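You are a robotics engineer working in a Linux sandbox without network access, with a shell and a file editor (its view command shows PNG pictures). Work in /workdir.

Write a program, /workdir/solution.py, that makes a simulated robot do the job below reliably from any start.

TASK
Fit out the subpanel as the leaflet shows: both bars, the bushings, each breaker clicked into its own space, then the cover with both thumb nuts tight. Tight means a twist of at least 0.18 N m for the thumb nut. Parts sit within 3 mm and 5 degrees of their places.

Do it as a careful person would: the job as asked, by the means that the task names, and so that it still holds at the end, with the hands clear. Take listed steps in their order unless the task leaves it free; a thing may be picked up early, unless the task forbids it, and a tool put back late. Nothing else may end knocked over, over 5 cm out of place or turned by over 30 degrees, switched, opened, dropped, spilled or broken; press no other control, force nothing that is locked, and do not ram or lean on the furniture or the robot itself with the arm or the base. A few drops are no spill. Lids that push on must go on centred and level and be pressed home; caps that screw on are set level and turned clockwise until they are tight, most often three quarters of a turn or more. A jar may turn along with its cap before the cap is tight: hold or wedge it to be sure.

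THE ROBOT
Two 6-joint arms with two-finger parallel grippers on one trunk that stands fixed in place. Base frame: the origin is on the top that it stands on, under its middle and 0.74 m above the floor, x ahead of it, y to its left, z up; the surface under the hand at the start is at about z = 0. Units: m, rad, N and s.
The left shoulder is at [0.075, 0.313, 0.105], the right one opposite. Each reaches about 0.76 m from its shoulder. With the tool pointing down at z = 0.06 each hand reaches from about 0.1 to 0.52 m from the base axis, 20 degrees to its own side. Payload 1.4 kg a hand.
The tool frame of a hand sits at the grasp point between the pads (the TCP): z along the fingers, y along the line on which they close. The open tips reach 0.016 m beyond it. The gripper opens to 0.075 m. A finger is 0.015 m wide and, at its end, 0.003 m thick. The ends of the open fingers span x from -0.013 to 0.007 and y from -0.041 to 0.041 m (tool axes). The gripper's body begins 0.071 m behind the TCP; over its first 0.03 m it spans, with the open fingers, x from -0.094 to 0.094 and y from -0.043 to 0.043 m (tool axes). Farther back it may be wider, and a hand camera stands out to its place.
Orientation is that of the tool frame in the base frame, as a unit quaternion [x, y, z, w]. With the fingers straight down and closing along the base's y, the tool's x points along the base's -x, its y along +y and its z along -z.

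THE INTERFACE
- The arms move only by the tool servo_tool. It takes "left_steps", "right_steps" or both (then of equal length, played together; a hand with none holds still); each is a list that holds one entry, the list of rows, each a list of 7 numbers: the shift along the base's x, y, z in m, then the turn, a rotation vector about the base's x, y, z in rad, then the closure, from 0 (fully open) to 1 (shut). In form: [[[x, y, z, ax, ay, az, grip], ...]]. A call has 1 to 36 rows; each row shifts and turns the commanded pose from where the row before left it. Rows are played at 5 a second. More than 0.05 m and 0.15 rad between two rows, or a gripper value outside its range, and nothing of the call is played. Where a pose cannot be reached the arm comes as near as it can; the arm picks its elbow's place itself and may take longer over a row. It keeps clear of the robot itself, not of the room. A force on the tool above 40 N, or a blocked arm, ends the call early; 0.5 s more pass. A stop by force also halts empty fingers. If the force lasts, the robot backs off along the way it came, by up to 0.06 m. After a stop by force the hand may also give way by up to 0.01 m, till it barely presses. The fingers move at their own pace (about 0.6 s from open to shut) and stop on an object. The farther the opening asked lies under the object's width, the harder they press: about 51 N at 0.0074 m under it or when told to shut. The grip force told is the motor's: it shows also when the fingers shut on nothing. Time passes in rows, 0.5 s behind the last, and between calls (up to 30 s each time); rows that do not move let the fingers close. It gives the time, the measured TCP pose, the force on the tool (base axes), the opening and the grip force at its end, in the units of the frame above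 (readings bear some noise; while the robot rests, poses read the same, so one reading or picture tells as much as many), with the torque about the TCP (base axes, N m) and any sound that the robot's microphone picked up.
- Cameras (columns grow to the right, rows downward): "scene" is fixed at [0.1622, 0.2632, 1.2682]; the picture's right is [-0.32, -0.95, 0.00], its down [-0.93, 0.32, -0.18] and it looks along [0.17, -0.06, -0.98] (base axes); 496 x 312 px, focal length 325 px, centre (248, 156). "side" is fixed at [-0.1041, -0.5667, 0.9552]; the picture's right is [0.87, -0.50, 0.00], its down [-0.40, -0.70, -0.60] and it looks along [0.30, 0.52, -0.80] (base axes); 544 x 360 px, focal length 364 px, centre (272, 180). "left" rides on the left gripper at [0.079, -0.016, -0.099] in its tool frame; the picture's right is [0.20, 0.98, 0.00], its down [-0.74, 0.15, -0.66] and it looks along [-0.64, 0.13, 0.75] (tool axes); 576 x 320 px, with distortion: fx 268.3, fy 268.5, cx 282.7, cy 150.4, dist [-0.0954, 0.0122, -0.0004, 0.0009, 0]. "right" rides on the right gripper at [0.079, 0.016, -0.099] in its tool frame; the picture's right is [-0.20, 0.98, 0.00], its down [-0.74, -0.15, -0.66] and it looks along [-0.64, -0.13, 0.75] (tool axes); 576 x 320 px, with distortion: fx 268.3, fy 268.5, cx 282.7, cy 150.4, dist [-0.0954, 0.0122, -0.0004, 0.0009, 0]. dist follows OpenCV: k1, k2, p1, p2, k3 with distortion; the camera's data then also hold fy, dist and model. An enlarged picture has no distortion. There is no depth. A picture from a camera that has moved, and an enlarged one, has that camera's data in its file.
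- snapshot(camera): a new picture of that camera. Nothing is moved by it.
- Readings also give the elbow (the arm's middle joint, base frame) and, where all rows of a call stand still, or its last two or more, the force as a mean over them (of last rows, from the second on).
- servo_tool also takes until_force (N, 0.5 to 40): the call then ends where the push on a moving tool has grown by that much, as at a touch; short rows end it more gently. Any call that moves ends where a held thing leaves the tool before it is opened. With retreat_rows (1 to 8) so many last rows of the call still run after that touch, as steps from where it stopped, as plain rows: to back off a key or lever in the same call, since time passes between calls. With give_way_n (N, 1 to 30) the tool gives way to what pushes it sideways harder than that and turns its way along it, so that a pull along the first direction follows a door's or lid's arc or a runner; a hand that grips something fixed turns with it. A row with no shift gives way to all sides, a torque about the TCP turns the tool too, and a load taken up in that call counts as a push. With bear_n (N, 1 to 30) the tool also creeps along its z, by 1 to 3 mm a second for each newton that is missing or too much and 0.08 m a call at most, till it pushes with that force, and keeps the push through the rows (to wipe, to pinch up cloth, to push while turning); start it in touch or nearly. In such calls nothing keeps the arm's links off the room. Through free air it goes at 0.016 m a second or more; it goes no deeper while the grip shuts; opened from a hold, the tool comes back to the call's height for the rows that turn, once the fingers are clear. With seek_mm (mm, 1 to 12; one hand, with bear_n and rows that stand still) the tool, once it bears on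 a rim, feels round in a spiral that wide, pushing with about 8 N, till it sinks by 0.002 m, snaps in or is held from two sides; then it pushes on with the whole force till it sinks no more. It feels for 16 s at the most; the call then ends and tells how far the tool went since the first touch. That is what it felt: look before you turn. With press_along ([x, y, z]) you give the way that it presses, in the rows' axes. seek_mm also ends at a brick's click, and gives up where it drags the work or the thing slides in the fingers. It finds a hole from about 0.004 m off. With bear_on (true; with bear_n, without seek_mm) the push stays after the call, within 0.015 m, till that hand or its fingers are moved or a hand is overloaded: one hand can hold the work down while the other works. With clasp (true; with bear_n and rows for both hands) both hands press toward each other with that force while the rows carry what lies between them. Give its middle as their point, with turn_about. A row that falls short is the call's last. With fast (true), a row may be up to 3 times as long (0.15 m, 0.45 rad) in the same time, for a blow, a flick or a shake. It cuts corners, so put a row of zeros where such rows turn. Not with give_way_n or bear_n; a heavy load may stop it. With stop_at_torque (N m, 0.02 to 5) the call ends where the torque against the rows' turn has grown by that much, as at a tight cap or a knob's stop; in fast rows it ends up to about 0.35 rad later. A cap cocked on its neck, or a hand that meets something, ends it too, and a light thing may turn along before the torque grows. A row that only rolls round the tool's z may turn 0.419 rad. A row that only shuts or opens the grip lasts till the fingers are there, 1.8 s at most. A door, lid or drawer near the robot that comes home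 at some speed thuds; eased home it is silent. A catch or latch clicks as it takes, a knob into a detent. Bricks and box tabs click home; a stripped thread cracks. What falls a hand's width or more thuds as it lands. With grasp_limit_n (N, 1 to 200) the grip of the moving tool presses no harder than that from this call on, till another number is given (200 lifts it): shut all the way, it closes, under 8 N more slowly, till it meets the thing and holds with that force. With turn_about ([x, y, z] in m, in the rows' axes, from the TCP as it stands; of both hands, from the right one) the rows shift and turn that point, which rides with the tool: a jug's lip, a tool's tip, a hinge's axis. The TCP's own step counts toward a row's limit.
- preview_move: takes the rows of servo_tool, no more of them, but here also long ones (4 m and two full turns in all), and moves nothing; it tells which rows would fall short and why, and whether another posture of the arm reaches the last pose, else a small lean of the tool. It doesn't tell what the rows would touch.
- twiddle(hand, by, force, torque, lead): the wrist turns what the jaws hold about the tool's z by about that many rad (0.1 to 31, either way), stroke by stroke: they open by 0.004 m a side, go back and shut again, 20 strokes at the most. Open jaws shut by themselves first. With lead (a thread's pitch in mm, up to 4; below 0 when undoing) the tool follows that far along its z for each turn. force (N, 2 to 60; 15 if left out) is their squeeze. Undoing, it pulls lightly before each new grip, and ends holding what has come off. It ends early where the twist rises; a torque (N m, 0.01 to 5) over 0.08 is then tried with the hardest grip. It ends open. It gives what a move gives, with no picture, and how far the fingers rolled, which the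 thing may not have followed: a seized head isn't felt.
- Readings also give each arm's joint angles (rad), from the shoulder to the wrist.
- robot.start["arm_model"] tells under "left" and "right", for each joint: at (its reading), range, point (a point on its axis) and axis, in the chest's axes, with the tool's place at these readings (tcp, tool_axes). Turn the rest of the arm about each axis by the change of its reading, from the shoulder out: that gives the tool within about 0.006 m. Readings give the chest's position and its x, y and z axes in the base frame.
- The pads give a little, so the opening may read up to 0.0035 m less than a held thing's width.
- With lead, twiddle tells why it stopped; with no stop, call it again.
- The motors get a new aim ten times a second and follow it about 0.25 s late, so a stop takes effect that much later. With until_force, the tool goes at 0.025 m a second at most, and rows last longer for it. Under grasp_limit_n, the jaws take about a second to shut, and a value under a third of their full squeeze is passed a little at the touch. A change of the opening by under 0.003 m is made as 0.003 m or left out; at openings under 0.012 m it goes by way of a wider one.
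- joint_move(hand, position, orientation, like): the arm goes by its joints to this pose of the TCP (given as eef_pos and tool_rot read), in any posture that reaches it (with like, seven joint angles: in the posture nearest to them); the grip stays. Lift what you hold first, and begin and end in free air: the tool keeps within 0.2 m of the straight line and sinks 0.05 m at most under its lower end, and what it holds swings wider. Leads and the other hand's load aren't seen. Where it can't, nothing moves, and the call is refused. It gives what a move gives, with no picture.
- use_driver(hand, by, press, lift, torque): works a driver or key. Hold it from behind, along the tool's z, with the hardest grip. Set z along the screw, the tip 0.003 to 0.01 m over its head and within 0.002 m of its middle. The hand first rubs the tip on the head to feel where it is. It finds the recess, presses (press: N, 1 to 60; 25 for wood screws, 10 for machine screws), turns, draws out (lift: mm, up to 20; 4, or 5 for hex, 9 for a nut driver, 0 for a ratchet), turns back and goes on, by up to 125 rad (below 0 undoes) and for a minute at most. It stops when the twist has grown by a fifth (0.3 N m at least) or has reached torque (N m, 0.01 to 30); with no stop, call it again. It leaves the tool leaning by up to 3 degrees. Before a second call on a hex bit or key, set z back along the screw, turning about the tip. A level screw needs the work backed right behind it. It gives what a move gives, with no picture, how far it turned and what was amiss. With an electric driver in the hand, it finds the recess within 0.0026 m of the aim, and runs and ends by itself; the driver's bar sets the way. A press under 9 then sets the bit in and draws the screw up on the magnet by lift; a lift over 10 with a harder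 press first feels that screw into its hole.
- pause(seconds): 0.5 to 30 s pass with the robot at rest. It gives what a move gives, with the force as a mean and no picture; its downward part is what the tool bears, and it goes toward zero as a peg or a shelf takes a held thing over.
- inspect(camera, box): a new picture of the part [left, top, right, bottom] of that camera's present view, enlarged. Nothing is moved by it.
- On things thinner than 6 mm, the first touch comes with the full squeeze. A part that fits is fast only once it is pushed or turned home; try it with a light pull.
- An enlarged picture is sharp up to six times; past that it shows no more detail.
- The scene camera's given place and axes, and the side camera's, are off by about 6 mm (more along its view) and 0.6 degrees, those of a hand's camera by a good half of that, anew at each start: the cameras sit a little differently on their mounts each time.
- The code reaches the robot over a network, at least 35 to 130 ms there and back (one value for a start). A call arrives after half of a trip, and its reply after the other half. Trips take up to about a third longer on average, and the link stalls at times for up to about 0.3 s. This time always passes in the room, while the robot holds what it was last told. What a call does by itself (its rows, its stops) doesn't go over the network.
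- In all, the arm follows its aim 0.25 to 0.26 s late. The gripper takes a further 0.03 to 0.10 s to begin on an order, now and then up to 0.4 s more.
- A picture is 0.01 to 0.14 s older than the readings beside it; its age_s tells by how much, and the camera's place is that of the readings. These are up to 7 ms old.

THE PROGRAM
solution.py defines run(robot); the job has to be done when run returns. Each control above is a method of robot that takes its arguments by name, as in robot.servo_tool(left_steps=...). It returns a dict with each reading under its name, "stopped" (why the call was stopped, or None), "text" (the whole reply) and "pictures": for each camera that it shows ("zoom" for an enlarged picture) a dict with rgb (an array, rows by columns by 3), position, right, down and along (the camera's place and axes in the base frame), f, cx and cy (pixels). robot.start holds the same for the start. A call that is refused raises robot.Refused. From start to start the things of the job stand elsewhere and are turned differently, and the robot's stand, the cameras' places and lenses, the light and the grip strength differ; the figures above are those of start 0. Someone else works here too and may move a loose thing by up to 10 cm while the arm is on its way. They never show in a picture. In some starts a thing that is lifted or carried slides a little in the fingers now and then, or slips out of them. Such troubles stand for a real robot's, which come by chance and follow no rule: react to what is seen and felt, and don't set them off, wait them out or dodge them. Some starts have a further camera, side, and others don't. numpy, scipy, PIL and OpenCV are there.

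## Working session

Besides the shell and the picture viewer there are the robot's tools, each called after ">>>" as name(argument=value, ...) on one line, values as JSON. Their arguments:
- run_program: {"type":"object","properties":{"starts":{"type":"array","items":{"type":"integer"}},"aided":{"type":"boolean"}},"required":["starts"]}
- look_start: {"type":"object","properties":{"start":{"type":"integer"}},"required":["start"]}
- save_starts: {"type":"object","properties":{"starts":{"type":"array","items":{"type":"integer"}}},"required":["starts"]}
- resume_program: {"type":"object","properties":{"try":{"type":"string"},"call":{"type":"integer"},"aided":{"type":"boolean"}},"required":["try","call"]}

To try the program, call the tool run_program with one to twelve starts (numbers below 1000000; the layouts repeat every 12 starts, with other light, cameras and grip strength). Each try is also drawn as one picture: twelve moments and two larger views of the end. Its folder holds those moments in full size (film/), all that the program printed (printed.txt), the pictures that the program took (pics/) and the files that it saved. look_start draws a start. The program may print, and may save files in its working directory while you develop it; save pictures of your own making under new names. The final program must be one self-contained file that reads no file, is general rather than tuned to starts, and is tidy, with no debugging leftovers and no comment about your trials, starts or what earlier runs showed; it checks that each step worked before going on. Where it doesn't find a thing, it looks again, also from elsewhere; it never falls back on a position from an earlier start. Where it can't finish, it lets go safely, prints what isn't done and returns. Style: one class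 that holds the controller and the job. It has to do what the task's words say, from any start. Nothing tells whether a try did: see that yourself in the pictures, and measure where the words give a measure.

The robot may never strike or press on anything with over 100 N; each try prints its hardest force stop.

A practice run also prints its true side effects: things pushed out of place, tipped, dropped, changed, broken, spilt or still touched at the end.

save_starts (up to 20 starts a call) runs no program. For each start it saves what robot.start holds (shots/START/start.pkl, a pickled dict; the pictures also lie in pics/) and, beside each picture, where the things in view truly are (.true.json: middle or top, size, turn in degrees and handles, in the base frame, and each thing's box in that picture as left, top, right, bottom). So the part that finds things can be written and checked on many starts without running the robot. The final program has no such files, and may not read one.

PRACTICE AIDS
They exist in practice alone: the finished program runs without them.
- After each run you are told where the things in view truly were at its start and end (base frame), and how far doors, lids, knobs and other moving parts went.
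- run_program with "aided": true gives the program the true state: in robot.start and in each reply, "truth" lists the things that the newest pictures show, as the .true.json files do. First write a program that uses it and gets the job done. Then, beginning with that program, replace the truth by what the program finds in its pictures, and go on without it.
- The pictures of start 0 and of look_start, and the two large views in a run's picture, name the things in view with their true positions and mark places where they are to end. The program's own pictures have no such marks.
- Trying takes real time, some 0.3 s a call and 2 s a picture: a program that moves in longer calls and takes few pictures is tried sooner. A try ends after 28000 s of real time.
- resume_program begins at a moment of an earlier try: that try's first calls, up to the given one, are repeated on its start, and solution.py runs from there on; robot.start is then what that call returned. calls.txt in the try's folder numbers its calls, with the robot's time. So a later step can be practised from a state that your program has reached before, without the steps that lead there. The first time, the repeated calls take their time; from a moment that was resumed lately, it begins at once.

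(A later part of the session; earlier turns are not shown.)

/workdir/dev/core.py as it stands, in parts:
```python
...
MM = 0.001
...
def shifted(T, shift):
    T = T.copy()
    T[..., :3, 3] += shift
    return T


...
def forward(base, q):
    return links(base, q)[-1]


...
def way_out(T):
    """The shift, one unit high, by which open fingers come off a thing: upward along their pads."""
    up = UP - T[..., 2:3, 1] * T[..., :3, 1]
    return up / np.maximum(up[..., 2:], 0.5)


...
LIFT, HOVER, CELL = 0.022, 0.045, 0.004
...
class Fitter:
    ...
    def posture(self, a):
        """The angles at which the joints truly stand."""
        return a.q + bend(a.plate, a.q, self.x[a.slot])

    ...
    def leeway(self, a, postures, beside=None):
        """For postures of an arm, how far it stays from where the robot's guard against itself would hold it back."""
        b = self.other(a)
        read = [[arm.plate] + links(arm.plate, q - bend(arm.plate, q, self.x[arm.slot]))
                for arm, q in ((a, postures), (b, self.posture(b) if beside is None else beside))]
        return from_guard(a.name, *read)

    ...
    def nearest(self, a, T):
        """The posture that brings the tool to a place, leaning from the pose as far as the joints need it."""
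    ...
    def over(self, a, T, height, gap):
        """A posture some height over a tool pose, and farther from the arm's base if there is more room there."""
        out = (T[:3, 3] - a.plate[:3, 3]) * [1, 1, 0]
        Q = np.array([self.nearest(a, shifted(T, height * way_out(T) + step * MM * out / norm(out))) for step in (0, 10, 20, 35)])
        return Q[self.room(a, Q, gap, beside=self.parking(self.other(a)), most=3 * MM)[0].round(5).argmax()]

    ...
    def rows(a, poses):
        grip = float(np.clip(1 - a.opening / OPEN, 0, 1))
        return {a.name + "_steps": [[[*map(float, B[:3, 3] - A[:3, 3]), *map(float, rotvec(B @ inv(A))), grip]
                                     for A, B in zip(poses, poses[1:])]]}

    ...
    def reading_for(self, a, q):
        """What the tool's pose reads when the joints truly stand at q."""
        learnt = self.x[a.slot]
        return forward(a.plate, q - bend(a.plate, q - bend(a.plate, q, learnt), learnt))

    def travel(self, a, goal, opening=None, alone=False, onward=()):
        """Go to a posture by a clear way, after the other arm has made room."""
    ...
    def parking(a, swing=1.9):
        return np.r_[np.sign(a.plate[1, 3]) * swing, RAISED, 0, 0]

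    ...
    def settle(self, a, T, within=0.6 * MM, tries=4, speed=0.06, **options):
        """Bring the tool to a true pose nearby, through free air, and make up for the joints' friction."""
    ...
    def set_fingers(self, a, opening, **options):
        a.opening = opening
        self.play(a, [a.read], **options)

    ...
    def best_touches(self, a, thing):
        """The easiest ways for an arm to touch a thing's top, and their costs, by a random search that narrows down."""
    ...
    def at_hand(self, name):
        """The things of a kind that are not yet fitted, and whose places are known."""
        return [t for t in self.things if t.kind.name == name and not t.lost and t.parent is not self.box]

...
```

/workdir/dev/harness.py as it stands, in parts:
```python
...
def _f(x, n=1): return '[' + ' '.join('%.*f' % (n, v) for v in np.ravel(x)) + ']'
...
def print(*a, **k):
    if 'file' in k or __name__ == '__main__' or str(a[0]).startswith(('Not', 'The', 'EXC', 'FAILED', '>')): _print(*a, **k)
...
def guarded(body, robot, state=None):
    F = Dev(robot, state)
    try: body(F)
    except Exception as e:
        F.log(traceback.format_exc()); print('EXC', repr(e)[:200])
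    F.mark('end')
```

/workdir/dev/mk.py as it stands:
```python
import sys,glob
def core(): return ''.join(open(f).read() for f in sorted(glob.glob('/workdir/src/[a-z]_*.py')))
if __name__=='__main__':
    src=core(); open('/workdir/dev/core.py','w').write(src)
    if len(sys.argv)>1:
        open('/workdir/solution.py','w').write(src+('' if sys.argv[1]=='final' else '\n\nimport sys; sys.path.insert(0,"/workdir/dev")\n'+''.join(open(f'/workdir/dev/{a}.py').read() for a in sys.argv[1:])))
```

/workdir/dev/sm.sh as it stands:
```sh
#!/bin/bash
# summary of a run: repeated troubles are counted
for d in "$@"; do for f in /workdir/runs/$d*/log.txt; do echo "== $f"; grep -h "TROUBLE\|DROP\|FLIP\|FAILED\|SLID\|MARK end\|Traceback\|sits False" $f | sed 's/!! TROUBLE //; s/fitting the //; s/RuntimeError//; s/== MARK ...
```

>>> run_program(starts=[154,146,148,149,153,144], aided=true)

```text
start 154: the program ran to its end; ended at 2215 s after 2855 calls; force stops 345, the hardest at 76 N; side effects: none; picture: runs/039_start154/film.png
truly, at the start (base frame, m): neutral bar middle [0.352, 0.245, 0.008], turned 142.0 degrees; ground bar middle [0.574, -0.039, 0.008], turned -7.0 degrees; cable bushing middle [0.511, 0.014, 0.013], turned 105.0 degrees; cable bushing middle [0.42, -0.367, 0.013], turned -109.0 degrees; cable bushing middle [0.449, -0.287, 0.013], turned 121.0 degrees; subpanel cover middle [0.235, 0.011, 0.02], turned -167.0 degrees; orange double breaker middle [0.212, -0.808, 0.025], turned -131.0 degrees; yellow breaker middle [0.292, -0.503, 0.012], turned 175.0 degrees; white breaker middle [0.396, -0.644, 0.012], turned 84.0 degrees; blue breaker middle [0.296, -0.595, 0.012], turned 98.0 degrees; yellow breaker middle [0.355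, -0.799, 0.012], turned -64.0 degrees; yellow breaker middle [0.117, -0.697, 0.012], turned 175.0 degrees; white breaker middle [0.099, -0.557, 0.012], turned -104.0 degrees; thumb nut middle [0.123, -0.373, 0.008], turned 149.0 degrees; thumb nut middle [0.43, -0.487, 0.008], turned 102.0 degrees
truly, at the end (base frame, m): neutral bar middle [0.352, 0.245, 0.008], turned 142.0 degrees; ground bar middle [0.574, -0.039, 0.008], turned -7.0 degrees; cable bushing middle [0.511, 0.014, 0.013], turned 105.0 degrees; cable bushing middle [0.42, -0.367, 0.013], turned -109.0 degrees; cable bushing middle [0.449, -0.287, 0.013], turned 121.0 degrees; subpanel cover middle [0.235, 0.011, 0.02], turned -167.0 degrees; orange double breaker middle [0.212, -0.808, 0.025], turned -131.0 degrees; yellow breaker middle [0.292, -0.503, 0.012], turned 175.0 degrees; white breaker middle [0.396, -0.644, 0.012], turned 84.0 degrees; blue breaker middle [0.269, -0.372, 0.036], turned 175.0 degrees; yellow breaker middle [0.355, -0.799, 0.012], turned -64.0 degrees; yellow breaker middle [0.117, -0.697, 0.012], turned 175.0 degrees; white breaker middle [0.099, -0.557, 0.012], turned -104.0 degrees; thumb nut middle [0.12, -0.374, 0.008], turned 146.0 degrees; thumb nut middle [0.43, -0.487, 0.008], turned 102.0 degrees
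FAILED getting at the things
FAILED fitting the neutral bar
FAILED fitting the ground bar
FAILED fitting the bushing
FAILED fitting the bushing
FAILED fitting the bushing
FAILED fitting the orange breaker
FAILED fitting the yellow breaker
FAILED fitting the white breaker
FAILED fitting the blue breaker
FAILED fitting the yellow breaker
FAILED fitting the yellow breaker
FAILED fitting the white breaker
FAILED fitting the cover
FAILED withdrawing
The subpanel is fitted out.

start 146: the program ran to its end; ended at 1812 s after 1615 calls; force stops 0; side effects: none; picture: runs/039_start146/film.png
truly, at the start (base frame, m): neutral bar middle [0.574, -0.076, 0.008], turned 90.0 degrees; ground bar middle [0.454, -0.141, 0.008], turned 82.0 degrees; cable bushing middle [0.433, -0.017, 0.013], turned 13.0 degrees; cable bushing middle [0.461, 0.051, 0.013], turned 51.0 degrees; cable bushing middle [0.411, -0.304, 0.013], turned 63.0 degrees; subpanel cover middle [0.285, 0.045, 0.023], turned -90.0 degrees; orange double breaker middle [0.44, -0.727, 0.025], turned 85.0 degrees; yellow breaker middle [0.254, -0.728, 0.012], turned -168.0 degrees; white breaker middle [0.156, -0.631, 0.012], turned -7.0 degrees; blue breaker middle [0.088, -0.795, 0.012], turned 29.0 degrees; yellow breaker middle [0.421, -0.581, 0.012], turned 178.0 degrees; yellow breaker middle [0.417, -0.447, 0.012], turned 137.0 degrees; white breaker middle [0.316, -0.561, 0.012], turned -104.0 degrees; thumb nut middle [0.202, -0.523, 0.008], turned 73.0 degrees; thumb nut middle [0.311, -0.484, 0.008], turned -76.0 degrees
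truly, at the end (base frame, m): neutral bar middle [0.195, -0.243, 0.034], turned 90.0 degrees; ground bar middle [0.193, -0.358, 0.034], turned -90.0 degrees; cable bushing middle [0.151, -0.3, 0.049], turned 90.0 degrees; cable bushing middle [0.151, -0.37, 0.049], turned 90.0 degrees; cable bushing middle [0.152, -0.23, 0.049], turned 90.0 degrees; subpanel cover middle [0.246, -0.3, 0.073], turned -90.0 degrees; orange double breaker middle [0.271, -0.224, 0.047], turned -90.0 degrees; yellow breaker middle [0.271, -0.338, 0.047], turned -90.0 degrees; white breaker middle [0.271, -0.287, 0.047], turned -90.0 degrees; blue breaker middle [0.271, -0.313, 0.047], turned -90.0 degrees; yellow breaker middle [0.271, -0.363, 0.047], turned -90.0 degrees; yellow breaker middle [0.271, -0.262, 0.047], turned -90.0 degrees; white breaker middle [0.271, -0.389, 0.047], turned -90.0 degrees; thumb nut middle [0.21, -0.174, 0.072], turned 117.0 degrees; thumb nut middle [0.21, -0.426, 0.072], turned -38.0 degrees
FAILED fitting the bushing
The subpanel is fitted out.

start 148: the program ran to its end; ended at 1337 s after 1125 calls; force stops 0; side effects: none; picture: runs/039_start148/film.png
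truly, at the start (base frame, m): neutral bar middle [0.479, 0.205, 0.008], turned 137.0 degrees; ground bar middle [0.573, 0.001, 0.008], turned -132.0 degrees; cable bushing middle [0.404, -0.226, 0.013], turned -79.0 degrees; cable bushing middle [0.463, -0.38, 0.013], turned 79.0 degrees; cable bushing middle [0.298, -0.529, 0.013], turned -107.0 degrees; subpanel cover middle [0.368, 0.081, 0.019], turned -4.0 degrees; orange double breaker middle [0.052, -0.497, 0.025], turned 60.0 degrees; yellow breaker middle [0.198, -0.499, 0.013], turned -73.0 degrees; white breaker middle [0.184, -0.632, 0.012], turned -153.0 degrees; blue breaker middle [0.391, -0.488, 0.012], turned 48.0 degrees; yellow breaker middle [0.312, -0.669, 0.012], turned -86.0 degrees; yellow breaker middle [0.165, -0.854, 0.012], turned 143.0 degrees; white breaker middle [0.338, -0.826, 0.012], turned -142.0 degrees; thumb nut middle [0.071, -0.644, 0.008], turned 68.0 degrees; thumb nut middle [0.39, -0.571, 0.008], turned -138.0 degrees; leaflet middle [0.612, -0.313, 0.133], turned -85.0 degrees
truly, at the end (base frame, m): neutral bar middle [0.195, -0.243, 0.034], turned 90.0 degrees; ground bar middle [0.195, -0.358, 0.034], turned 90.0 degrees; cable bushing middle [0.152, -0.3, 0.049], turned -91.0 degrees; cable bushing middle [0.151, -0.37, 0.049], turned 90.0 degrees; cable bushing middle [0.151, -0.23, 0.049], turned -90.0 degrees; subpanel cover middle [0.245, -0.299, 0.073], turned -90.0 degrees; orange double breaker middle [0.271, -0.224, 0.047], turned -90.0 degrees; yellow breaker middle [0.271, -0.338, 0.047], turned -90.0 degrees; white breaker middle [0.271, -0.287, 0.047], turned -90.0 degrees; blue breaker middle [0.271, -0.313, 0.047], turned -90.0 degrees; yellow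 breaker middle [0.271, -0.262, 0.047], turned -90.0 degrees; yellow breaker middle [0.271, -0.364, 0.047], turned -90.0 degrees; white breaker middle [0.271, -0.389, 0.047], turned -90.0 degrees; thumb nut middle [0.21, -0.174, 0.072], turned 109.0 degrees; thumb nut middle [0.21, -0.426, 0.072], turned 133.0 degrees
The subpanel is fitted out.

start 149: the program ran to its end; ended at 1326 s after 1050 calls; force stops 0; side effects: none; picture: runs/039_start149/film.png
truly, at the start (base frame, m): neutral bar middle [0.458, -0.16, 0.008], turned 118.0 degrees; ground bar middle [0.551, 0.065, 0.008], turned -98.0 degrees; cable bushing middle [0.444, -0.245, 0.013], turned 2.0 degrees; cable bushing middle [0.479, -0.084, 0.013], turned -41.0 degrees; cable bushing middle [0.301, -0.517, 0.013], turned -69.0 degrees; subpanel cover middle [0.407, 0.174, 0.023], turned -35.0 degrees; orange double breaker middle [0.381, -0.548, 0.025], turned -175.0 degrees; yellow breaker middle [0.482, -0.331, 0.012], turned 105.0 degrees; white breaker middle [0.503, -0.779, 0.012], turned 31.0 degrees; blue breaker middle [0.261, -0.627, 0.012], turned 36.0 degrees; yellow breaker middle [0.181, -0.86, 0.012], turned 178.0 degrees; yellow breaker middle [0.37, -0.705, 0.012], turned 163.0 degrees; white breaker middle [0.138, -0.706, 0.012], turned 132.0 degrees; thumb nut middle [0.259, -0.866, 0.008], turned -21.0 degrees; thumb nut middle [0.151, -0.524, 0.008], turned -63.0 degrees; leaflet middle [0.662, -0.437, 0.133], turned -94.0 degrees
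truly, at the end (base frame, m): neutral bar middle [0.244, -0.243, 0.034], turned -90.0 degrees; ground bar middle [0.245, -0.357, 0.034], turned 90.0 degrees; cable bushing middle [0.201, -0.23, 0.049], turned 90.0 degrees; cable bushing middle [0.202, -0.3, 0.049], turned 90.0 degrees; cable bushing middle [0.201, -0.37, 0.049], turned -90.0 degrees; subpanel cover middle [0.295, -0.299, 0.073], turned -90.0 degrees; orange double breaker middle [0.321, -0.224, 0.047], turned -90.0 degrees; yellow breaker middle [0.321, -0.262, 0.047], turned -90.0 degrees; white breaker middle [0.321, -0.389, 0.047], turned -90.0 degrees; blue breaker middle [0.321, -0.313, 0.047], turned -90.0 degrees; yellow breaker middle [0.321, -0.363, 0.047], turned -90.0 degrees; yellow breaker middle [0.321, -0.338, 0.047], turned -90.0 degrees; white breaker middle [0.321, -0.287, 0.047], turned -90.0 degrees; thumb nut middle [0.26, -0.426, 0.072], turned 149.0 degrees; thumb nut middle [0.26, -0.174, 0.072], turned 26.0 degrees
The subpanel is fitted out.

start 153: the program ran to its end; ended at 1626 s after 1291 calls; force stops 0; side effects: none; picture: runs/039_start153/film.png
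truly, at the start (base frame, m): neutral bar middle [0.423, 0.093, 0.008], turned -150.0 degrees; ground bar middle [0.566, 0.006, 0.008], turned 63.0 degrees; cable bushing middle [0.421, -0.019, 0.013], turned 120.0 degrees; cable bushing middle [0.411, -0.24, 0.013], turned -149.0 degrees; cable bushing middle [0.366, -0.543, 0.013], turned -82.0 degrees; subpanel cover middle [0.232, 0.108, 0.021], turned 95.0 degrees; orange double breaker middle [0.017, -0.629, 0.025], turned -112.0 degrees; yellow breaker middle [0.318, -0.729, 0.012], turned -65.0 degrees; white breaker middle [0.366, -0.62, 0.012], turned -78.0 degrees; blue breaker middle [0.26, -0.495, 0.012], turned 113.0 degrees; yellow breaker middle [0.085, -0.52, 0.012], turned 100.0 degrees; yellow breaker middle [0.434, -0.317, 0.012], turned -166.0 degrees; white breaker middle [0.403, -0.465, 0.012], turned -167.0 degrees; thumb nut middle [0.205, -0.563, 0.008], turned -155.0 degrees; thumb nut middle [0.198, -0.801, 0.008], turned 112.0 degrees; leaflet middle [0.621, -0.319, 0.133], turned -83.0 degrees
truly, at the end (base frame, m): neutral bar middle [0.194, -0.242, 0.034], turned -90.0 degrees; ground bar middle [0.194, -0.358, 0.034], turned -90.0 degrees; cable bushing middle [0.152, -0.23, 0.049], turned 90.0 degrees; cable bushing middle [0.151, -0.3, 0.049], turned -90.0 degrees; cable bushing middle [0.151, -0.37, 0.049], turned -89.0 degrees; subpanel cover middle [0.232, 0.108, 0.021], turned 95.0 degrees; orange double breaker middle [0.271, -0.224, 0.047], turned -90.0 degrees; yellow breaker middle [0.271, -0.262, 0.047], turned -90.0 degrees; white breaker middle [0.366, -0.62, 0.012], turned -78.0 degrees; blue breaker middle [0.273, -0.424, 0.046], turned 90.0 degrees; yellow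 breaker middle [0.085, -0.52, 0.012], turned 100.0 degrees; yellow breaker middle [0.434, -0.317, 0.012], turned -166.0 degrees; white breaker middle [0.271, -0.287, 0.047], turned -90.0 degrees; thumb nut middle [0.204, -0.559, 0.008], turned -156.0 degrees; thumb nut middle [0.198, -0.801, 0.008], turned 112.0 degrees
FAILED fitting the blue breaker
FAILED fitting the yellow breaker
FAILED fitting the yellow breaker
FAILED fitting the white breaker
FAILED fitting the cover
FAILED withdrawing
The subpanel is fitted out.

start 144: the program ran to its end; ended at 2797 s after 2247 calls; force stops 0; side effects: none; picture: runs/039_start144/film.png
truly, at the start (base frame, m): neutral bar middle [0.49, 0.297, 0.008], turned -96.0 degrees; ground bar middle [0.596, 0.421, 0.008], turned -112.0 degrees; cable bushing middle [0.636, 0.502, 0.013], turned 3.0 degrees; cable bushing middle [0.408, 0.335, 0.013], turned 31.0 degrees; cable bushing middle [0.435, 0.181, 0.013], turned -93.0 degrees; subpanel cover middle [0.355, 0.546, 0.021], turned -97.0 degrees; orange double breaker middle [0.419, -0.171, 0.025], turned -139.0 degrees; yellow breaker middle [0.207, -0.182, 0.012], turned 104.0 degrees; white breaker middle [0.496, 0.021, 0.012], turned 27.0 degrees; blue breaker middle [0.128, 0.049, 0.012], turned -124.0 degrees; yellow breaker middle [0.274, -0.424, 0.012], turned 107.0 degrees; yellow breaker middle [0.427, 0.043, 0.012], turned 178.0 degrees; white breaker middle [0.51, -0.285, 0.012], turned -170.0 degrees; thumb nut middle [0.098, -0.182, 0.008], turned 163.0 degrees; thumb nut middle [0.502, -0.064, 0.008], turned 101.0 degrees; cable staple carton middle [0.67, -0.35, 0.035], turned -99.0 degrees
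truly, at the end (base frame, m): neutral bar middle [0.243, 0.208, 0.034], turned -90.0 degrees; ground bar middle [0.184, 0.749, 0.007], turned -90.0 degrees; cable bushing middle [0.201, 0.08, 0.049], turned -90.0 degrees; cable bushing middle [0.201, 0.22, 0.049], turned -90.0 degrees; cable bushing middle [0.201, 0.15, 0.049], turned -90.0 degrees; subpanel cover middle [0.295, 0.149, 0.073], turned -90.0 degrees; orange double breaker middle [0.321, 0.226, 0.047], turned -90.0 degrees; yellow breaker middle [0.321, 0.188, 0.047], turned -90.0 degrees; white breaker middle [0.321, 0.061, 0.047], turned -90.0 degrees; blue breaker middle [0.321, 0.137, 0.047], turned -90.0 degrees; yellow breaker middle [0.321, 0.112, 0.047], turned -90.0 degrees; yellow breaker middle [0.321, 0.087, 0.047], turned -90.0 degrees; white breaker middle [0.321, 0.163, 0.047], turned -90.0 degrees; thumb nut middle [0.26, 0.276, 0.072], turned 47.0 degrees; thumb nut middle [0.26, 0.024, 0.072], turned -110.0 degrees; leaflet middle [0.665, 0.065, 0.133], turned -88.0 degrees
FAILED fitting the ground bar
EXC TimeoutError('dev limit')
```

```bash
cd /workdir; N=16 dev/sm.sh 039
```

```text
== /workdir/runs/039_start144/log.txt
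 218   276 ground bar ('the ground bar does not go in') x6
 692   663 FAILED ground bar real 785 cpu 70 pics 190 rss 575
 846   827 DROP orange breaker [428 -157 114] box [292 147] stopped in row 4 (ri of 22
 846   827 orange breaker ('the right arm was held up on its way: stopped in row 4 (right hand): the held thing left the
 857   837 orange breaker ('the left arm finds no clear way')
 868   850 orange breaker ('the orange breaker is not where it was')
 929   933   SLID [-2.7 11.2 -5.5][1.3 -1.5 -1.3]
 930   934 DROP orange breaker [298 -88 98] box [292 147] stopped in row 1 (le of 15
 930   934 orange breaker ('the left arm was held up on its way: stopped in row 1 (left hand): the held thing left the t
1004  1011 DROP yellow breaker [212 -213 111] box [292 147] stopped in row 4 (ri of 33
1004  1011 yellow breaker ('the right arm was held up on its way: stopped in row 4 (right hand): the held thing left the
1017  1020 yellow breaker ('the yellow breaker is not where it was')
1276  1367   SLID [-0.1 -0.2 -6.0][-1.5 0.1 -0.4]
1307  1391 yellow breaker ('the left hand was held up: None')
1435  1556 DROP white breaker [380 -73 185] box [293 147] stopped in row 26 (l of 34
1435  1556 white breaker ('the left arm was held up on its way: stopped in row 26 (left hand): the held thing left the t
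== /workdir/runs/039_start146/log.txt
 215   278   FIT sits False [0.0 0.2 9.0] [-0.1 0.1 -0.1]
 218   281 bushing ('the right hand was held up: None')
 347   402 bushing ('the bushing does not go in') x6
 793   776 FAILED bushing real 897 cpu 72 pics 225 rss 576
 856   840 orange breaker ('the right hand was held up: None')
 870   848 orange breaker ('the orange breaker is not where it was')
1615  1812 end real 1946 cpu 128 pics 485 rss 576
== /workdir/runs/039_start148/log.txt
 333   377 orange breaker ('the orange breaker has left the fingers')
 591   648 DROP yellow breaker [279 -418 164] box [245 -298] stopped in row 13 (r of 21
 591   648 yellow breaker ('the right arm was held up on its way: stopped in row 13 (right hand): the held thing left th
 649   705 yellow breaker ('the yellow breaker is not where it was')
 815   873   SLID [0.1 -0.7 0.9][2.4 -0.5 -1.1]
1125  1337 end real 1429 cpu 137 pics 428 rss 611
== /workdir/runs/039_start149/log.txt
1050  1326 end real 1366 cpu 90 pics 339 rss 595
== /workdir/runs/039_start153/log.txt
 217   264 bushing ('the right arm finds no clear way')
 339   384 DROP orange breaker [141 -673 153] box [250 -304] stopped in row 5 (ri of 22
 339   384 orange breaker ('the right arm was held up on its way: stopped in row 5 (right hand): the held thing left the
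 384   427 DROP orange breaker [278 -588 166] box [250 -304] stopped in row 9 (ri of 23
 384   427 orange breaker ('the right arm was held up on its way: stopped in row 9 (right hand): the held thing left the
 484   530 DROP yellow breaker [311 -707 45] box [250 -304] stopped in row 2 (ri of 2
 484   530 yellow breaker ('the right hand was held up: stopped in row 2 (right hand): the held thing left the tool; the
 577   618 DROP white breaker [427 -464 103] box [250 -304] stopped in row 4 (ri of 25
 577   618 white breaker ('the right arm was held up on its way: stopped in row 4 (right hand): the held thing left the 
 601   640 white breaker ('the white breaker is not where it was')
 733   800 DROP blue breaker [281 -331 170] box [251 -304] stopped in row 25 (r of 29
 733   800 blue breaker ('the right arm was held up on its way: stopped in row 25 (right hand): the held thing left the 
 888  1161 blue breaker ('no way was found to fetch a blue breaker')
1019  1442 blue breaker ('the right arm finds no clear way') x6
1069  1475 FAILED blue breaker real 1457 cpu 183 pics 562 rss 589
1078  1475 yellow breaker ('the right arm finds no clear way') x6
== /workdir/runs/039_start154/log.txt
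 110   217 getting at the things ('the right arm finds no clear way') x6
 134   262 FAILED getting at the things real 346 cpu 127 pics 82 rss 572
 145   271 neutral bar ('the right arm was held up on its way: stopped in row 3 (right hand): the force on the tool pass x20
 373   361 FAILED neutral bar real 522 cpu 171 pics 262 rss 572
 384   364 ground bar ('the right arm was held up on its way: stopped in row 3 (right hand): the force on the tool passe x20
 612   467 FAILED ground bar real 723 cpu 228 pics 442 rss 572
 623   470 bushing ('the right arm was held up on its way: stopped in row 3 (right hand): the force on the tool passed i x20
 851   562 FAILED bushing real 892 cpu 275 pics 622 rss 572
 862   567 bushing ('the right arm was held up on its way: stopped in row 3 (right hand): the force on the tool passed i x20
1077   669 FAILED bushing real 1080 cpu 331 pics 802 rss 572
1087   672 bushing ('the right arm was held up on its way: stopped in row 3 (right hand): the force on the tool passed i x20
1296   766 FAILED bushing real 1246 cpu 381 pics 982 rss 572
1306   769 orange breaker ('the right arm was held up on its way: stopped in row 3 (right hand): the force on the tool p x20
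1515   848 FAILED orange breaker real 1388 cpu 415 pics 1162 rss 572
1525   852 yellow breaker ('the right arm was held up on its way: stopped in row 3 (right hand): the force on the tool p x20
1734   951 FAILED yellow breaker real 1559 cpu 471 pics 1342 rss 572
```

```bash
cd /workdir; grep -v "obs \|RECOVER\|ADOPT\|PIC" runs/039_start154/log.txt | awk '$1>=100 && $1<=170' | cut -c1-250 | head -50
```

```text
 103   189   mv r 21 [-14.2 -563.1 252.7] miss [-1.3 1.5 0.3][-0.2 0.1 0.1] F [-0 -0 1] gap 75.0    
 104   195   mv l 24 [461.7 552.4 233.0] miss [-1.3 0.5 -2.4][0.1 0.4 -0.4] F [-2 -4 -2] gap 75.0    
 106   205   mv l 11 [341.1 292.4 196.8] miss [0.3 0.7 0.9][-0.3 0.4 0.5] F [1 1 0] gap 75.0    
 107   205 STEP getting at the things
 107   205 DRAG nut right [124 -377 0] [-0 -100 0] z [0.50 0.23 -0.84] open 0.0 cost 3.04
 108   216   mv l 18 [-33.3 554.3 257.6] miss [1.5 -0.6 -1.0][-0.4 -0.1 0.1] F [1 -0 -2] gap 75.0    
 109   217   mv r 1 [-14.0 -563.2 252.6] miss [-0.2 0.1 0.1][0.0 -0.0 -0.1] F [0 1 -1] gap 0.0    
 110   217   HELDBACK 1 of 23 leeway 6.1
 110   217 !! TROUBLE getting at the things RuntimeError('the right arm finds no clear way')
 110   217 DRAG nut right [124 -377 0] [-0 -100 0] z [0.54 0.32 -0.77] open 0.0 cost 3.35
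 111   217   HELDBACK 1 of 24 leeway 4.4
 111   217 !! TROUBLE getting at the things RuntimeError('the right arm finds no clear way')
 111   217 DRAG nut right [124 -377 0] [8 -29 0] z [-0.03 -0.31 -0.95] open 0.075 cost 8.37
 113   231   mv r 14 [177.6 -374.4 75.9] miss [2.3 -0.4 1.1][0.3 0.4 0.4] F [0 -0 0] gap 0.0    
 114   233   mv r 1 [177.5 -375.2 75.7] miss [-0.2 -0.9 -0.2][0.1 -0.1 -0.2] F [-1 0 -0] gap 75.0    
 118   235   mv r 2 [173.6 -372.5 51.1] miss [-0.2 1.9 -0.7][0.4 0.3 0.2] F [-0 -0 0] gap 75.0  {'until_force': 22}  
 119   236   mv r 2 [170.3 -374.6 33.9] miss [-2.5 -0.2 0.4][-0.4 -0.2 -0.3] F [1 0 2] gap 75.0    
 120   237   mv r 1 [172.0 -375.3 32.8] miss [-0.9 -1.1 -0.8][-0.0 -0.0 -0.2] F [0 -0 -1] gap 75.0    
 121   237   mv r 1 [173.1 -374.4 32.8] miss [0.4 0.1 -0.8][-0.0 0.2 0.2] F [-1 -0 -2] gap 75.0    
 122   239   mv r 3 [173.6 -375.1 29.4] miss [0.8 -0.7 3.9][-0.1 -0.4 0.0] F [1 0 2] gap 75.0  {'until_force': 7} stopped in row 3 (right hand): the force on the tool changed by as much as was asked; the  
 123   241   mv r 6 [180.3 -402.6 22.9] miss [-1.1 1.4 -6.6][0.1 0.0 -0.3] F [-0 1 -1] gap 75.0  {'bear_n': 5, 'press_along': [0, 0, -1]}  
 124   241   mv r 1 [180.2 -401.9 19.5] miss [0.0 0.8 -3.5][0.1 0.3 0.3] F [-3 2 16] gap 74.6    
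 125   243   mv r 3 [184.5 -402.8 60.1] miss [2.1 -1.1 -4.4][-0.2 -0.1 0.0] F [-1 -1 -1] gap 75.0    
 126   243   DRAGGED True [122 -381 0] False
 126   243 DRAG nut right [122 -381 0] [-0 -100 0] z [0.37 0.26 -0.89] open 0.0 cost 3.33
 127   248   mv r 1 [157.7 -404.7 62.0] miss [-28.8 1.5 0.6][-0.8 7.0 -2.6] F [-12 -7 0] gap 5.6    
 127   248   TEXT [-0.650 -0.551 2.436 1.113 0.378 0.785] [-0.646 -0.552 0.000 2.436 1.114 1.951 0.789] ["right joints allow a turn about the tool's z of: [1.222, -0.524]"]
 128   248   HELDBACK 1 of 26 leeway 4.5
 128   248 !! TROUBLE getting at the things RuntimeError('the right arm finds no clear way')
 129   250   mv r 3 [155.9 -406.3 62.8] miss [-2.0 -1.9 -29.2][-0.6 0.6 -1.1] F [-3 -4 -0] gap 5.4   stopped in row 3 (right hand): the force on the tool passed its limit at 50 N (the reading stops so far: 1, the hardest at 50 N
 129   250 DRAG nut right [122 -381 0] [-0 -100 0] z [0.58 0.33 -0.74] open 0.0 cost 3.78
 130   250   HELDBACK 1 of 28 leeway 4.3
 130   250 !! TROUBLE getting at the things RuntimeError('the right arm finds no clear way')
 131   256   mv r 3 [155.8 -406.7 62.9] miss [-0.3 -0.6 -30.0][-0.1 0.4 -0.7] F [-2 -1 -1] gap 5.6   stopped in row 3 (right hand): the force on the tool passed its limit at 60 N (the reading stops so far: 2, the hardest at 60 N
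 131   256 DRAG nut right [122 -381 0] [-0 -100 0] z [0.35 0.20 -0.92] open 0.0 cost 3.27
 132   256   HELDBACK 1 of 26 leeway 3.5
 132   256 !! TROUBLE getting at the things RuntimeError('the right arm finds no clear way')
 133   262   mv r 3 [155.6 -406.7 62.9] miss [-0.4 -0.3 -30.1][0.1 0.1 -0.5] F [-2 -1 0] gap 5.6   stopped in row 3 (right hand): the force on the tool passed its limit at 49 N (the reading stops so far: 3, the hardest at 60 N
 133   262 DRAG nut right [122 -381 0] [-0 -100 0] z [0.46 0.21 -0.86] open 0.0 cost 3.63
 134   262   HELDBACK 1 of 28 leeway 3.9
 134   262 !! TROUBLE getting at the things RuntimeError('the right arm finds no clear way')
 134   262 == MARK FAILED getting at the things real 346 cpu 127 pics 82 rss 572
 134   262 == MARK done finding the things real 346 cpu 127 pics 82 rss 572
 134   262 STEP fitting the neutral bar
 143   262 TAKE neutral bar left axis 1  lean 45 [351 240 18]
 145   271   mv r 14 [155.6 -406.5 62.8] miss [185.4 162.9 -199.1][14.6 5.9 16.7] F [-2 -1 -0] gap 5.8   stopped in row 3 (right hand): the force on the tool passed its limit at 50 N (the reading stops so far: 4, the hardest at 60 N
 145   271 !! TROUBLE fitting the neutral bar RuntimeError('the right arm was held up on its way: stopped in row 3 (right hand): the force on the tool passed its limit at 50 N (the readings are from after the stop); the commanded pose is now the meas
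 146   272   mv r 3 [155.6 -406.6 62.9] miss [-0.2 -0.4 -30.0][0.2 -0.0 -0.6] F [-2 -2 0] gap 5.8   stopped in row 3 (right hand): the force on the tool passed its limit at 48 N (the reading stops so far: 5, the hardest at 60 N
 155   272 TAKE neutral bar left axis 1  lean 0 [351 239 18]
 157   275   mv r 14 [155.6 -406.4 62.9] miss [185.3 162.8 -199.3][15.1 6.1 15.7] F [-2 -1 0] gap 5.8   stopped in row 3 (right hand): the force on the tool passed its limit at 49 N (the reading stops so far: 6, the hardest at 60 N
```

```bash
cd /workdir; grep -v "obs \|RECOVER\|ADOPT\|PIC" runs/039_start144/log.txt | awk '$1>=140 && $1<=240' | cut -c1-200 | head -60
```

```text
 140   204   in hand vs grasp [1.2 -0.1 0.6][0.1 -0.3 -0.0]
 141   208   mv l 17 [237.6 94.1 80.7] miss [-3.7 2.2 -1.0][0.2 0.5 -0.2] F [0 -0 0] gap 14.4    
 143   210   mv l 2 [240.4 92.8 63.3] miss [-1.0 1.4 -0.8][0.1 0.5 0.1] F [0 -0 -0] gap 14.4  {'until_force': 20}  
 144   211   mv l 1 [242.1 91.3 61.2] miss [0.6 -0.2 0.8][0.0 -0.3 0.0] F [0 -0 1] gap 14.4    
 144   211   FIT lined [0.7 -0.2 14.3] [0.0 -0.3 -0.0]
 146   212   mv l 1 [242.3 91.9 59.7] miss [0.8 0.6 -0.3][0.2 -0.0 0.2] F [-0 -0 -0] gap 14.4    
 147   213   mv l 1 [241.8 91.4 59.7] miss [0.3 0.1 -0.3][0.2 -0.1 -0.0] F [-2 0 -0] gap 14.4    
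 148   214   mv l 5 [241.9 91.4 58.9] miss [0.6 0.4 12.7][0.2 -0.1 -0.1] F [-1 2 -0] gap 14.4  {'until_force': 8} stopped in row 3 (left hand): the force on the tool changed by as much as was asked; t
 149   216   mv l 5 [240.9 91.3 59.1] miss [-0.5 0.2 12.9][0.3 -0.0 -0.1] F [-1 2 -0] gap 14.4  {'until_force': 10} stopped in row 3 (left hand): the force on the tool changed by as much as was asked;
 151   217   mv l 1 [242.6 92.6 60.2] miss [1.1 0.7 -1.6][0.1 0.1 0.1] F [0 -2 -1] gap 14.4    
 152   218   mv l 1 [241.8 92.2 60.8] miss [0.3 0.2 -0.9][-0.1 -0.0 0.0] F [1 -1 -1] gap 14.4    
 154   219   mv l 1 [241.2 92.2 61.1] miss [-0.4 0.2 -0.3][0.1 -0.0 -0.0] F [1 -1 -1] gap 14.4    
 155   220   mv l 5 [240.5 94.2 59.2] miss [-0.8 2.6 11.5][0.1 0.1 0.0] F [-0 0 -0] gap 14.4  {'until_force': 8} stopped in row 3 (left hand): the force on the tool changed by as much as was asked; th
 156   221   mv l 4 [240.4 94.3 59.3] miss [-0.9 2.7 11.5][0.1 0.1 0.0] F [1 0 1] gap 14.4  {'until_force': 10} stopped in row 3 (left hand): the force on the tool changed by as much as was asked; the
 157   222   mv l 1 [241.8 92.4 60.8] miss [0.3 0.4 -0.8][-0.1 -0.0 0.0] F [-1 2 -2] gap 14.4    
 159   223   mv l 1 [243.0 92.4 61.2] miss [0.2 0.5 -0.2][0.2 0.3 -0.2] F [0 -2 -1] gap 14.4    
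 160   224   mv l 5 [241.8 92.2 59.5] miss [-0.8 0.5 11.8][0.1 0.2 -0.3] F [-1 2 -2] gap 14.4  {'until_force': 8} stopped in row 3 (left hand): the force on the tool changed by as much as was asked; t
 161   226   mv l 4 [242.2 92.5 59.5] miss [-0.4 0.8 11.8][0.2 0.2 -0.2] F [-1 1 -0] gap 14.4  {'until_force': 10} stopped in row 3 (left hand): the force on the tool changed by as much as was asked; 
 162   226   mv l 1 [241.2 91.6 60.3] miss [-0.4 -0.4 -1.3][0.2 0.0 -0.0] F [0 -0 -2] gap 14.4    
 164   228   mv l 1 [240.9 93.1 60.8] miss [0.7 1.2 -0.6][0.1 0.2 0.2] F [2 -2 -0] gap 14.4    
 165   228   mv l 1 [240.3 92.8 61.0] miss [-0.0 0.9 -0.3][0.0 -0.0 0.1] F [1 -2 -1] gap 14.4    
 166   229   mv l 1 [239.6 92.8 60.6] miss [-0.7 0.8 -0.7][0.0 -0.0 0.1] F [1 0 -1] gap 14.4    
 167   230   mv l 1 [240.9 90.2 61.8] miss [0.6 -1.8 0.6][-0.2 -0.1 -0.1] F [-1 2 -2] gap 14.4    
 168   231   mv l 5 [239.9 91.4 59.1] miss [-0.3 -0.3 11.7][-0.2 -0.1 -0.1] F [-0 1 -0] gap 14.4  {'until_force': 8} stopped in row 3 (left hand): the force on the tool changed by as much as was asked
 169   233   mv l 4 [240.4 91.9 59.0] miss [0.2 0.2 11.6][-0.1 -0.1 0.0] F [-1 1 0] gap 14.4  {'until_force': 10} stopped in row 3 (left hand): the force on the tool changed by as much as was asked; t
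 170   234   mv l 1 [241.7 91.0 60.7] miss [0.1 -1.0 -0.7][-0.1 -0.1 0.0] F [-1 2 -2] gap 14.4    
 172   235   mv l 1 [241.0 92.0 60.8] miss [-0.6 1.2 -0.5][0.3 0.4 0.2] F [-1 1 -2] gap 14.4    
 173   235   mv l 1 [240.6 92.2 60.8] miss [-1.0 1.4 -0.4][0.1 0.1 -0.0] F [1 -2 -1] gap 14.4    
 174   236   mv l 1 [241.4 91.5 61.1] miss [-0.2 0.7 -0.0][-0.1 -0.1 -0.0] F [-1 1 -1] gap 14.4    
 175   237   mv l 1 [242.1 89.4 61.3] miss [0.5 -1.4 0.2][-0.1 -0.1 -0.2] F [-0 2 -2] gap 14.4    
 176   238   mv l 5 [242.4 89.2 59.6] miss [1.0 -1.2 12.3][-0.1 -0.1 -0.2] F [1 -1 1] gap 14.4  {'until_force': 8} stopped in row 3 (left hand): the force on the tool changed by as much as was asked; 
 177   240   mv l 5 [242.2 89.2 59.3] miss [0.7 -1.3 12.1][-0.1 -0.3 -0.2] F [-1 2 -0] gap 14.4  {'until_force': 10} stopped in row 3 (left hand): the force on the tool changed by as much as was asked
 178   240   mv l 1 [243.6 90.8 61.3] miss [2.1 -1.1 -0.2][0.1 0.1 0.1] F [1 -2 -0] gap 14.4    
 179   241   mv l 1 [241.2 91.9 60.6] miss [-0.4 -0.0 -1.0][0.2 0.2 0.0] F [2 -1 -1] gap 14.4    
 181   242   mv l 1 [240.2 95.2 60.3] miss [-1.3 2.1 -0.9][0.5 0.3 0.2] F [1 -2 0] gap 14.4    
 182   243   mv l 1 [240.7 94.3 60.7] miss [-0.8 1.1 -0.4][0.2 0.0 -0.1] F [-0 1 -1] gap 14.4    
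 183   244   mv l 1 [241.6 93.2 60.8] miss [0.1 0.0 -0.2][-0.0 -0.2 0.0] F [2 -0 -1] gap 14.4    
 184   245   mv l 5 [242.5 92.4 59.3] miss [1.0 -0.4 12.2][-0.1 -0.3 -0.1] F [-1 2 -1] gap 14.4  {'until_force': 8} stopped in row 3 (left hand): the force on the tool changed by as much as was asked;
 185   247   mv l 5 [242.4 92.5 59.3] miss [1.0 -0.3 12.2][-0.3 -0.4 -0.0] F [-1 2 -1] gap 14.4  {'until_force': 10} stopped in row 3 (left hand): the force on the tool changed by as much as was asked
 186   247   mv l 1 [242.0 91.5 60.0] miss [0.4 -0.4 -1.2][-0.2 -0.2 -0.1] F [0 0 -1] gap 14.4    
 188   248   mv l 1 [243.1 93.4 59.9] miss [-0.2 -0.3 -1.1][0.3 0.3 0.1] F [1 -1 0] gap 14.4    
 189   249   mv l 1 [242.7 94.9 61.0] miss [-0.5 1.3 -0.0][0.1 0.4 -0.0] F [-2 0 -2] gap 14.4    
 190   250   mv l 1 [242.1 94.0 61.2] miss [-1.1 0.3 0.4][-0.1 0.1 -0.1] F [0 -0 -1] gap 14.4    
 191   251   mv l 1 [243.2 93.6 61.7] miss [-0.0 -0.0 0.9][-0.3 -0.0 0.1] F [-1 1 -2] gap 14.4    
 192   252   mv l 5 [243.5 93.5 59.1] miss [0.4 0.1 12.0][-0.2 0.1 0.1] F [-1 1 1] gap 14.4  {'until_force': 8} stopped in row 3 (left hand): the force on the tool changed by as much as was asked; the
 193   254   mv l 5 [243.2 93.3 59.2] miss [0.1 -0.1 12.1][-0.3 -0.0 -0.1] F [-1 0 0] gap 14.4  {'until_force': 10} stopped in row 3 (left hand): the force on the tool changed by as much as was asked;
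 194   254   mv l 1 [241.6 91.2 60.1] miss [-0.0 -0.8 -1.0][0.0 -0.1 -0.2] F [-0 2 -2] gap 14.4    
 196   256   mv l 1 [240.2 91.6 59.8] miss [0.4 1.3 -1.1][0.4 0.0 -0.2] F [1 -1 -1] gap 14.4    
 197   256   mv l 1 [240.1 91.5 60.5] miss [0.3 1.2 -0.3][0.1 0.1 0.1] F [1 -2 -0] gap 14.4    
 198   257   mv l 1 [239.8 91.2 60.8] miss [-0.0 0.9 -0.0][0.1 0.1 0.1] F [0 -0 -1] gap 14.4    
 199   258   mv l 1 [239.0 90.0 61.0] miss [-0.9 -0.4 0.2][0.2 -0.1 -0.1] F [1 0 -0] gap 14.4    
 200   259   mv l 5 [239.4 90.2 58.8] miss [-0.4 0.1 11.8][-0.1 -0.1 0.0] F [-2 2 -0] gap 14.4  {'until_force': 8} stopped in row 3 (left hand): the force on the tool changed by as much as was asked; 
 201   261   mv l 4 [239.5 90.3 58.8] miss [-0.3 0.2 11.8][-0.1 -0.1 0.0] F [-0 0 1] gap 14.4  {'until_force': 10} stopped in row 3 (left hand): the force on the tool changed by as much as was asked; 
 202   261   mv l 1 [241.5 91.1 60.2] miss [-0.1 -1.0 -0.9][-0.0 -0.1 0.3] F [-2 1 -1] gap 14.4    
 204   263   mv l 1 [242.9 91.7 59.8] miss [-0.4 1.3 -1.0][0.1 -0.1 0.1] F [-1 1 -1] gap 14.4    
 205   263   mv l 1 [244.3 89.9 60.8] miss [1.1 -0.3 0.0][-0.2 0.3 -0.2] F [-1 2 -2] gap 14.4    
 206   264   mv l 1 [243.4 89.8 61.4] miss [0.1 -0.5 0.5][0.2 0.2 -0.2] F [-1 1 -2] gap 14.4    
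 207   265   mv l 1 [241.7 90.5 60.9] miss [-1.7 0.1 0.0][0.2 0.1 -0.4] F [1 -2 -1] gap 14.4    
 208   266   mv l 5 [241.3 92.2 59.1] miss [-1.9 2.1 12.0][0.1 0.1 -0.3] F [-1 3 -0] gap 14.4  {'until_force': 8} stopped in row 3 (left hand): the force on the tool changed by as much as was asked; t
 209   268   mv l 5 [241.8 91.4 59.6] miss [-1.4 1.3 12.5][0.1 0.2 -0.0] F [-1 2 -1] gap 14.4  {'until_force': 10} stopped in row 2 (left hand): the force on the tool changed by as much as was asked; 
```

```bash
cd /workdir/dev; cat > x7.py <<'E'
def body(F):
    th=min(F.at_hand('nut'),key=lambda t:t.T[0,3]); a=F.arms[1]; F.travel(F.arms[0],F.parking(F.arms[0]),alone=True)
    opts=F.best_touches(a,th)
    def show(tag):
        for g,c in opts[:30:5]:
            T=th.T@g.G; top=F.over(a,T,HOVER,g.opening); Q=np.vstack([np.linspace(F.posture(a),top,10)[1:],[F.nearest(a,shifted(T,h*MM*way_out(T))) for h in (30,22,15,10,5,0)]])
            txt=F.robot.preview_move(**F.rows(a,[a.read]+[F.reading_for(a,q) for q in Q]))['text']
            print('>',tag,_f(T[:3,2],2),_f(T[:3,1],2),g.opening,_f(F.leeway(a,Q[-7:])/MM,0),txt[22:110])
    show('far')
    g=opts[0][0]; T=th.T@g.G; F.set_fingers(a,0.0); F.travel(a,F.over(a,T,HOVER,0.0)); F.settle(a,forward(a.base,F.over(a,T,HOVER,0.0)))
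    show('near')
def run(robot): guarded(body,robot,'/workdir/runs/033_start142/state_105.pkl')
E
python3 mk.py harness x7
```

```text
(no output)
```

>>> resume_program(try="033_start142", call=105, aided=true)

```text
start 142: the program ran to its end; ended at 226 s after 17 calls; force stops 0; side effects: none; picture: runs/040_start142/film.png
truly, at the start (base frame, m): neutral bar middle [0.352, 0.245, 0.008], turned 142.0 degrees; ground bar middle [0.574, -0.039, 0.008], turned -7.0 degrees; cable bushing middle [0.511, 0.014, 0.013], turned 105.0 degrees; cable bushing middle [0.42, -0.367, 0.013], turned -109.0 degrees; cable bushing middle [0.449, -0.287, 0.013], turned 121.0 degrees; subpanel cover middle [0.235, 0.011, 0.02], turned -167.0 degrees; orange double breaker middle [0.212, -0.808, 0.025], turned -131.0 degrees; yellow breaker middle [0.292, -0.503, 0.012], turned 175.0 degrees; white breaker middle [0.396, -0.644, 0.012], turned 84.0 degrees; blue breaker middle [0.296, -0.595, 0.012], turned 98.0 degrees; yellow breaker middle [0.355, -0.799, 0.012], turned -64.0 degrees; yellow breaker middle [0.117, -0.697, 0.012], turned 175.0 degrees; white breaker middle [0.099, -0.557, 0.012], turned -104.0 degrees; thumb nut middle [0.123, -0.373, 0.008], turned 149.0 degrees; thumb nut middle [0.43, -0.487, 0.008], turned 102.0 degrees
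truly, at the end (base frame, m): neutral bar middle [0.352, 0.245, 0.008], turned 142.0 degrees; ground bar middle [0.574, -0.039, 0.008], turned -7.0 degrees; cable bushing middle [0.511, 0.014, 0.013], turned 105.0 degrees; cable bushing middle [0.42, -0.367, 0.013], turned -109.0 degrees; cable bushing middle [0.449, -0.287, 0.013], turned 121.0 degrees; subpanel cover middle [0.235, 0.011, 0.02], turned -167.0 degrees; orange double breaker middle [0.212, -0.808, 0.025], turned -131.0 degrees; yellow breaker middle [0.292, -0.503, 0.012], turned 175.0 degrees; white breaker middle [0.396, -0.644, 0.012], turned 84.0 degrees; blue breaker middle [0.296, -0.595, 0.012], turned 98.0 degrees; yellow breaker middle [0.355, -0.799, 0.012], turned -64.0 degrees; yellow breaker middle [0.117, -0.697, 0.012], turned 175.0 degrees; white breaker middle [0.099, -0.557, 0.012], turned -104.0 degrees; thumb nut middle [0.123, -0.373, 0.008], turned 149.0 degrees; thumb nut middle [0.43, -0.487, 0.008], turned 102.0 degrees
> far [0.50 0.24 -0.83] [0.57 0.63 0.52] 0.0 [17 7 5 6 6 6 5] 
> far [0.51 0.31 -0.80] [0.58 0.56 0.59] 0.0 [17 7 5 6 4 3 4] 
> far [0.47 0.29 -0.83] [0.63 0.55 0.55] 0.0 [16 7 5 6 5 3 3] 
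> far [0.50 0.25 -0.83] [0.59 0.60 0.53] 0.0 [17 9 7 8 9 8 5] 
> far [0.54 0.31 -0.78] [0.54 0.58 0.61] 0.0 [17 6 4 4 5 5 5] 
> far [0.52 0.27 -0.81] [0.58 0.58 0.57] 0.0 [16 6 4 4 6 5 5] 
> near [0.50 0.24 -0.83] [0.57 0.63 0.52] 0.0 [17 7 5 6 6 6 5] short: row 10, 11, 12, 13, 14, 15 (row 10: the arm would meet the robot's body; short by
> near [0.51 0.31 -0.80] [0.58 0.56 0.59] 0.0 [17 7 5 6 4 3 4] short: row 10, 11, 12, 13, 14, 15 (row 10: the arm would meet the robot's body; short by
> near [0.47 0.29 -0.83] [0.63 0.55 0.55] 0.0 [16 7 5 6 5 3 3] short: row 10, 11, 12, 13, 14, 15 (row 10: the arm would meet the robot's body; short by
> near [0.50 0.25 -0.83] [0.59 0.60 0.53] 0.0 [17 9 7 8 9 8 5] short: row 11, 12, 13, 14, 15 (row 11: the arm would meet the robot's body; short by 0.0
> near [0.54 0.31 -0.78] [0.54 0.58 0.61] 0.0 [17 6 4 4 5 5 5] short: row 10, 11, 12, 13, 14, 15 (row 10: the arm would meet the robot's body; short by
> near [0.52 0.27 -0.81] [0.58 0.58 0.57] 0.0 [16 6 4 4 6 5 5] short: row 10, 11, 12, 13, 14, 15 (row 10: the arm would meet the robot's body; short by
```

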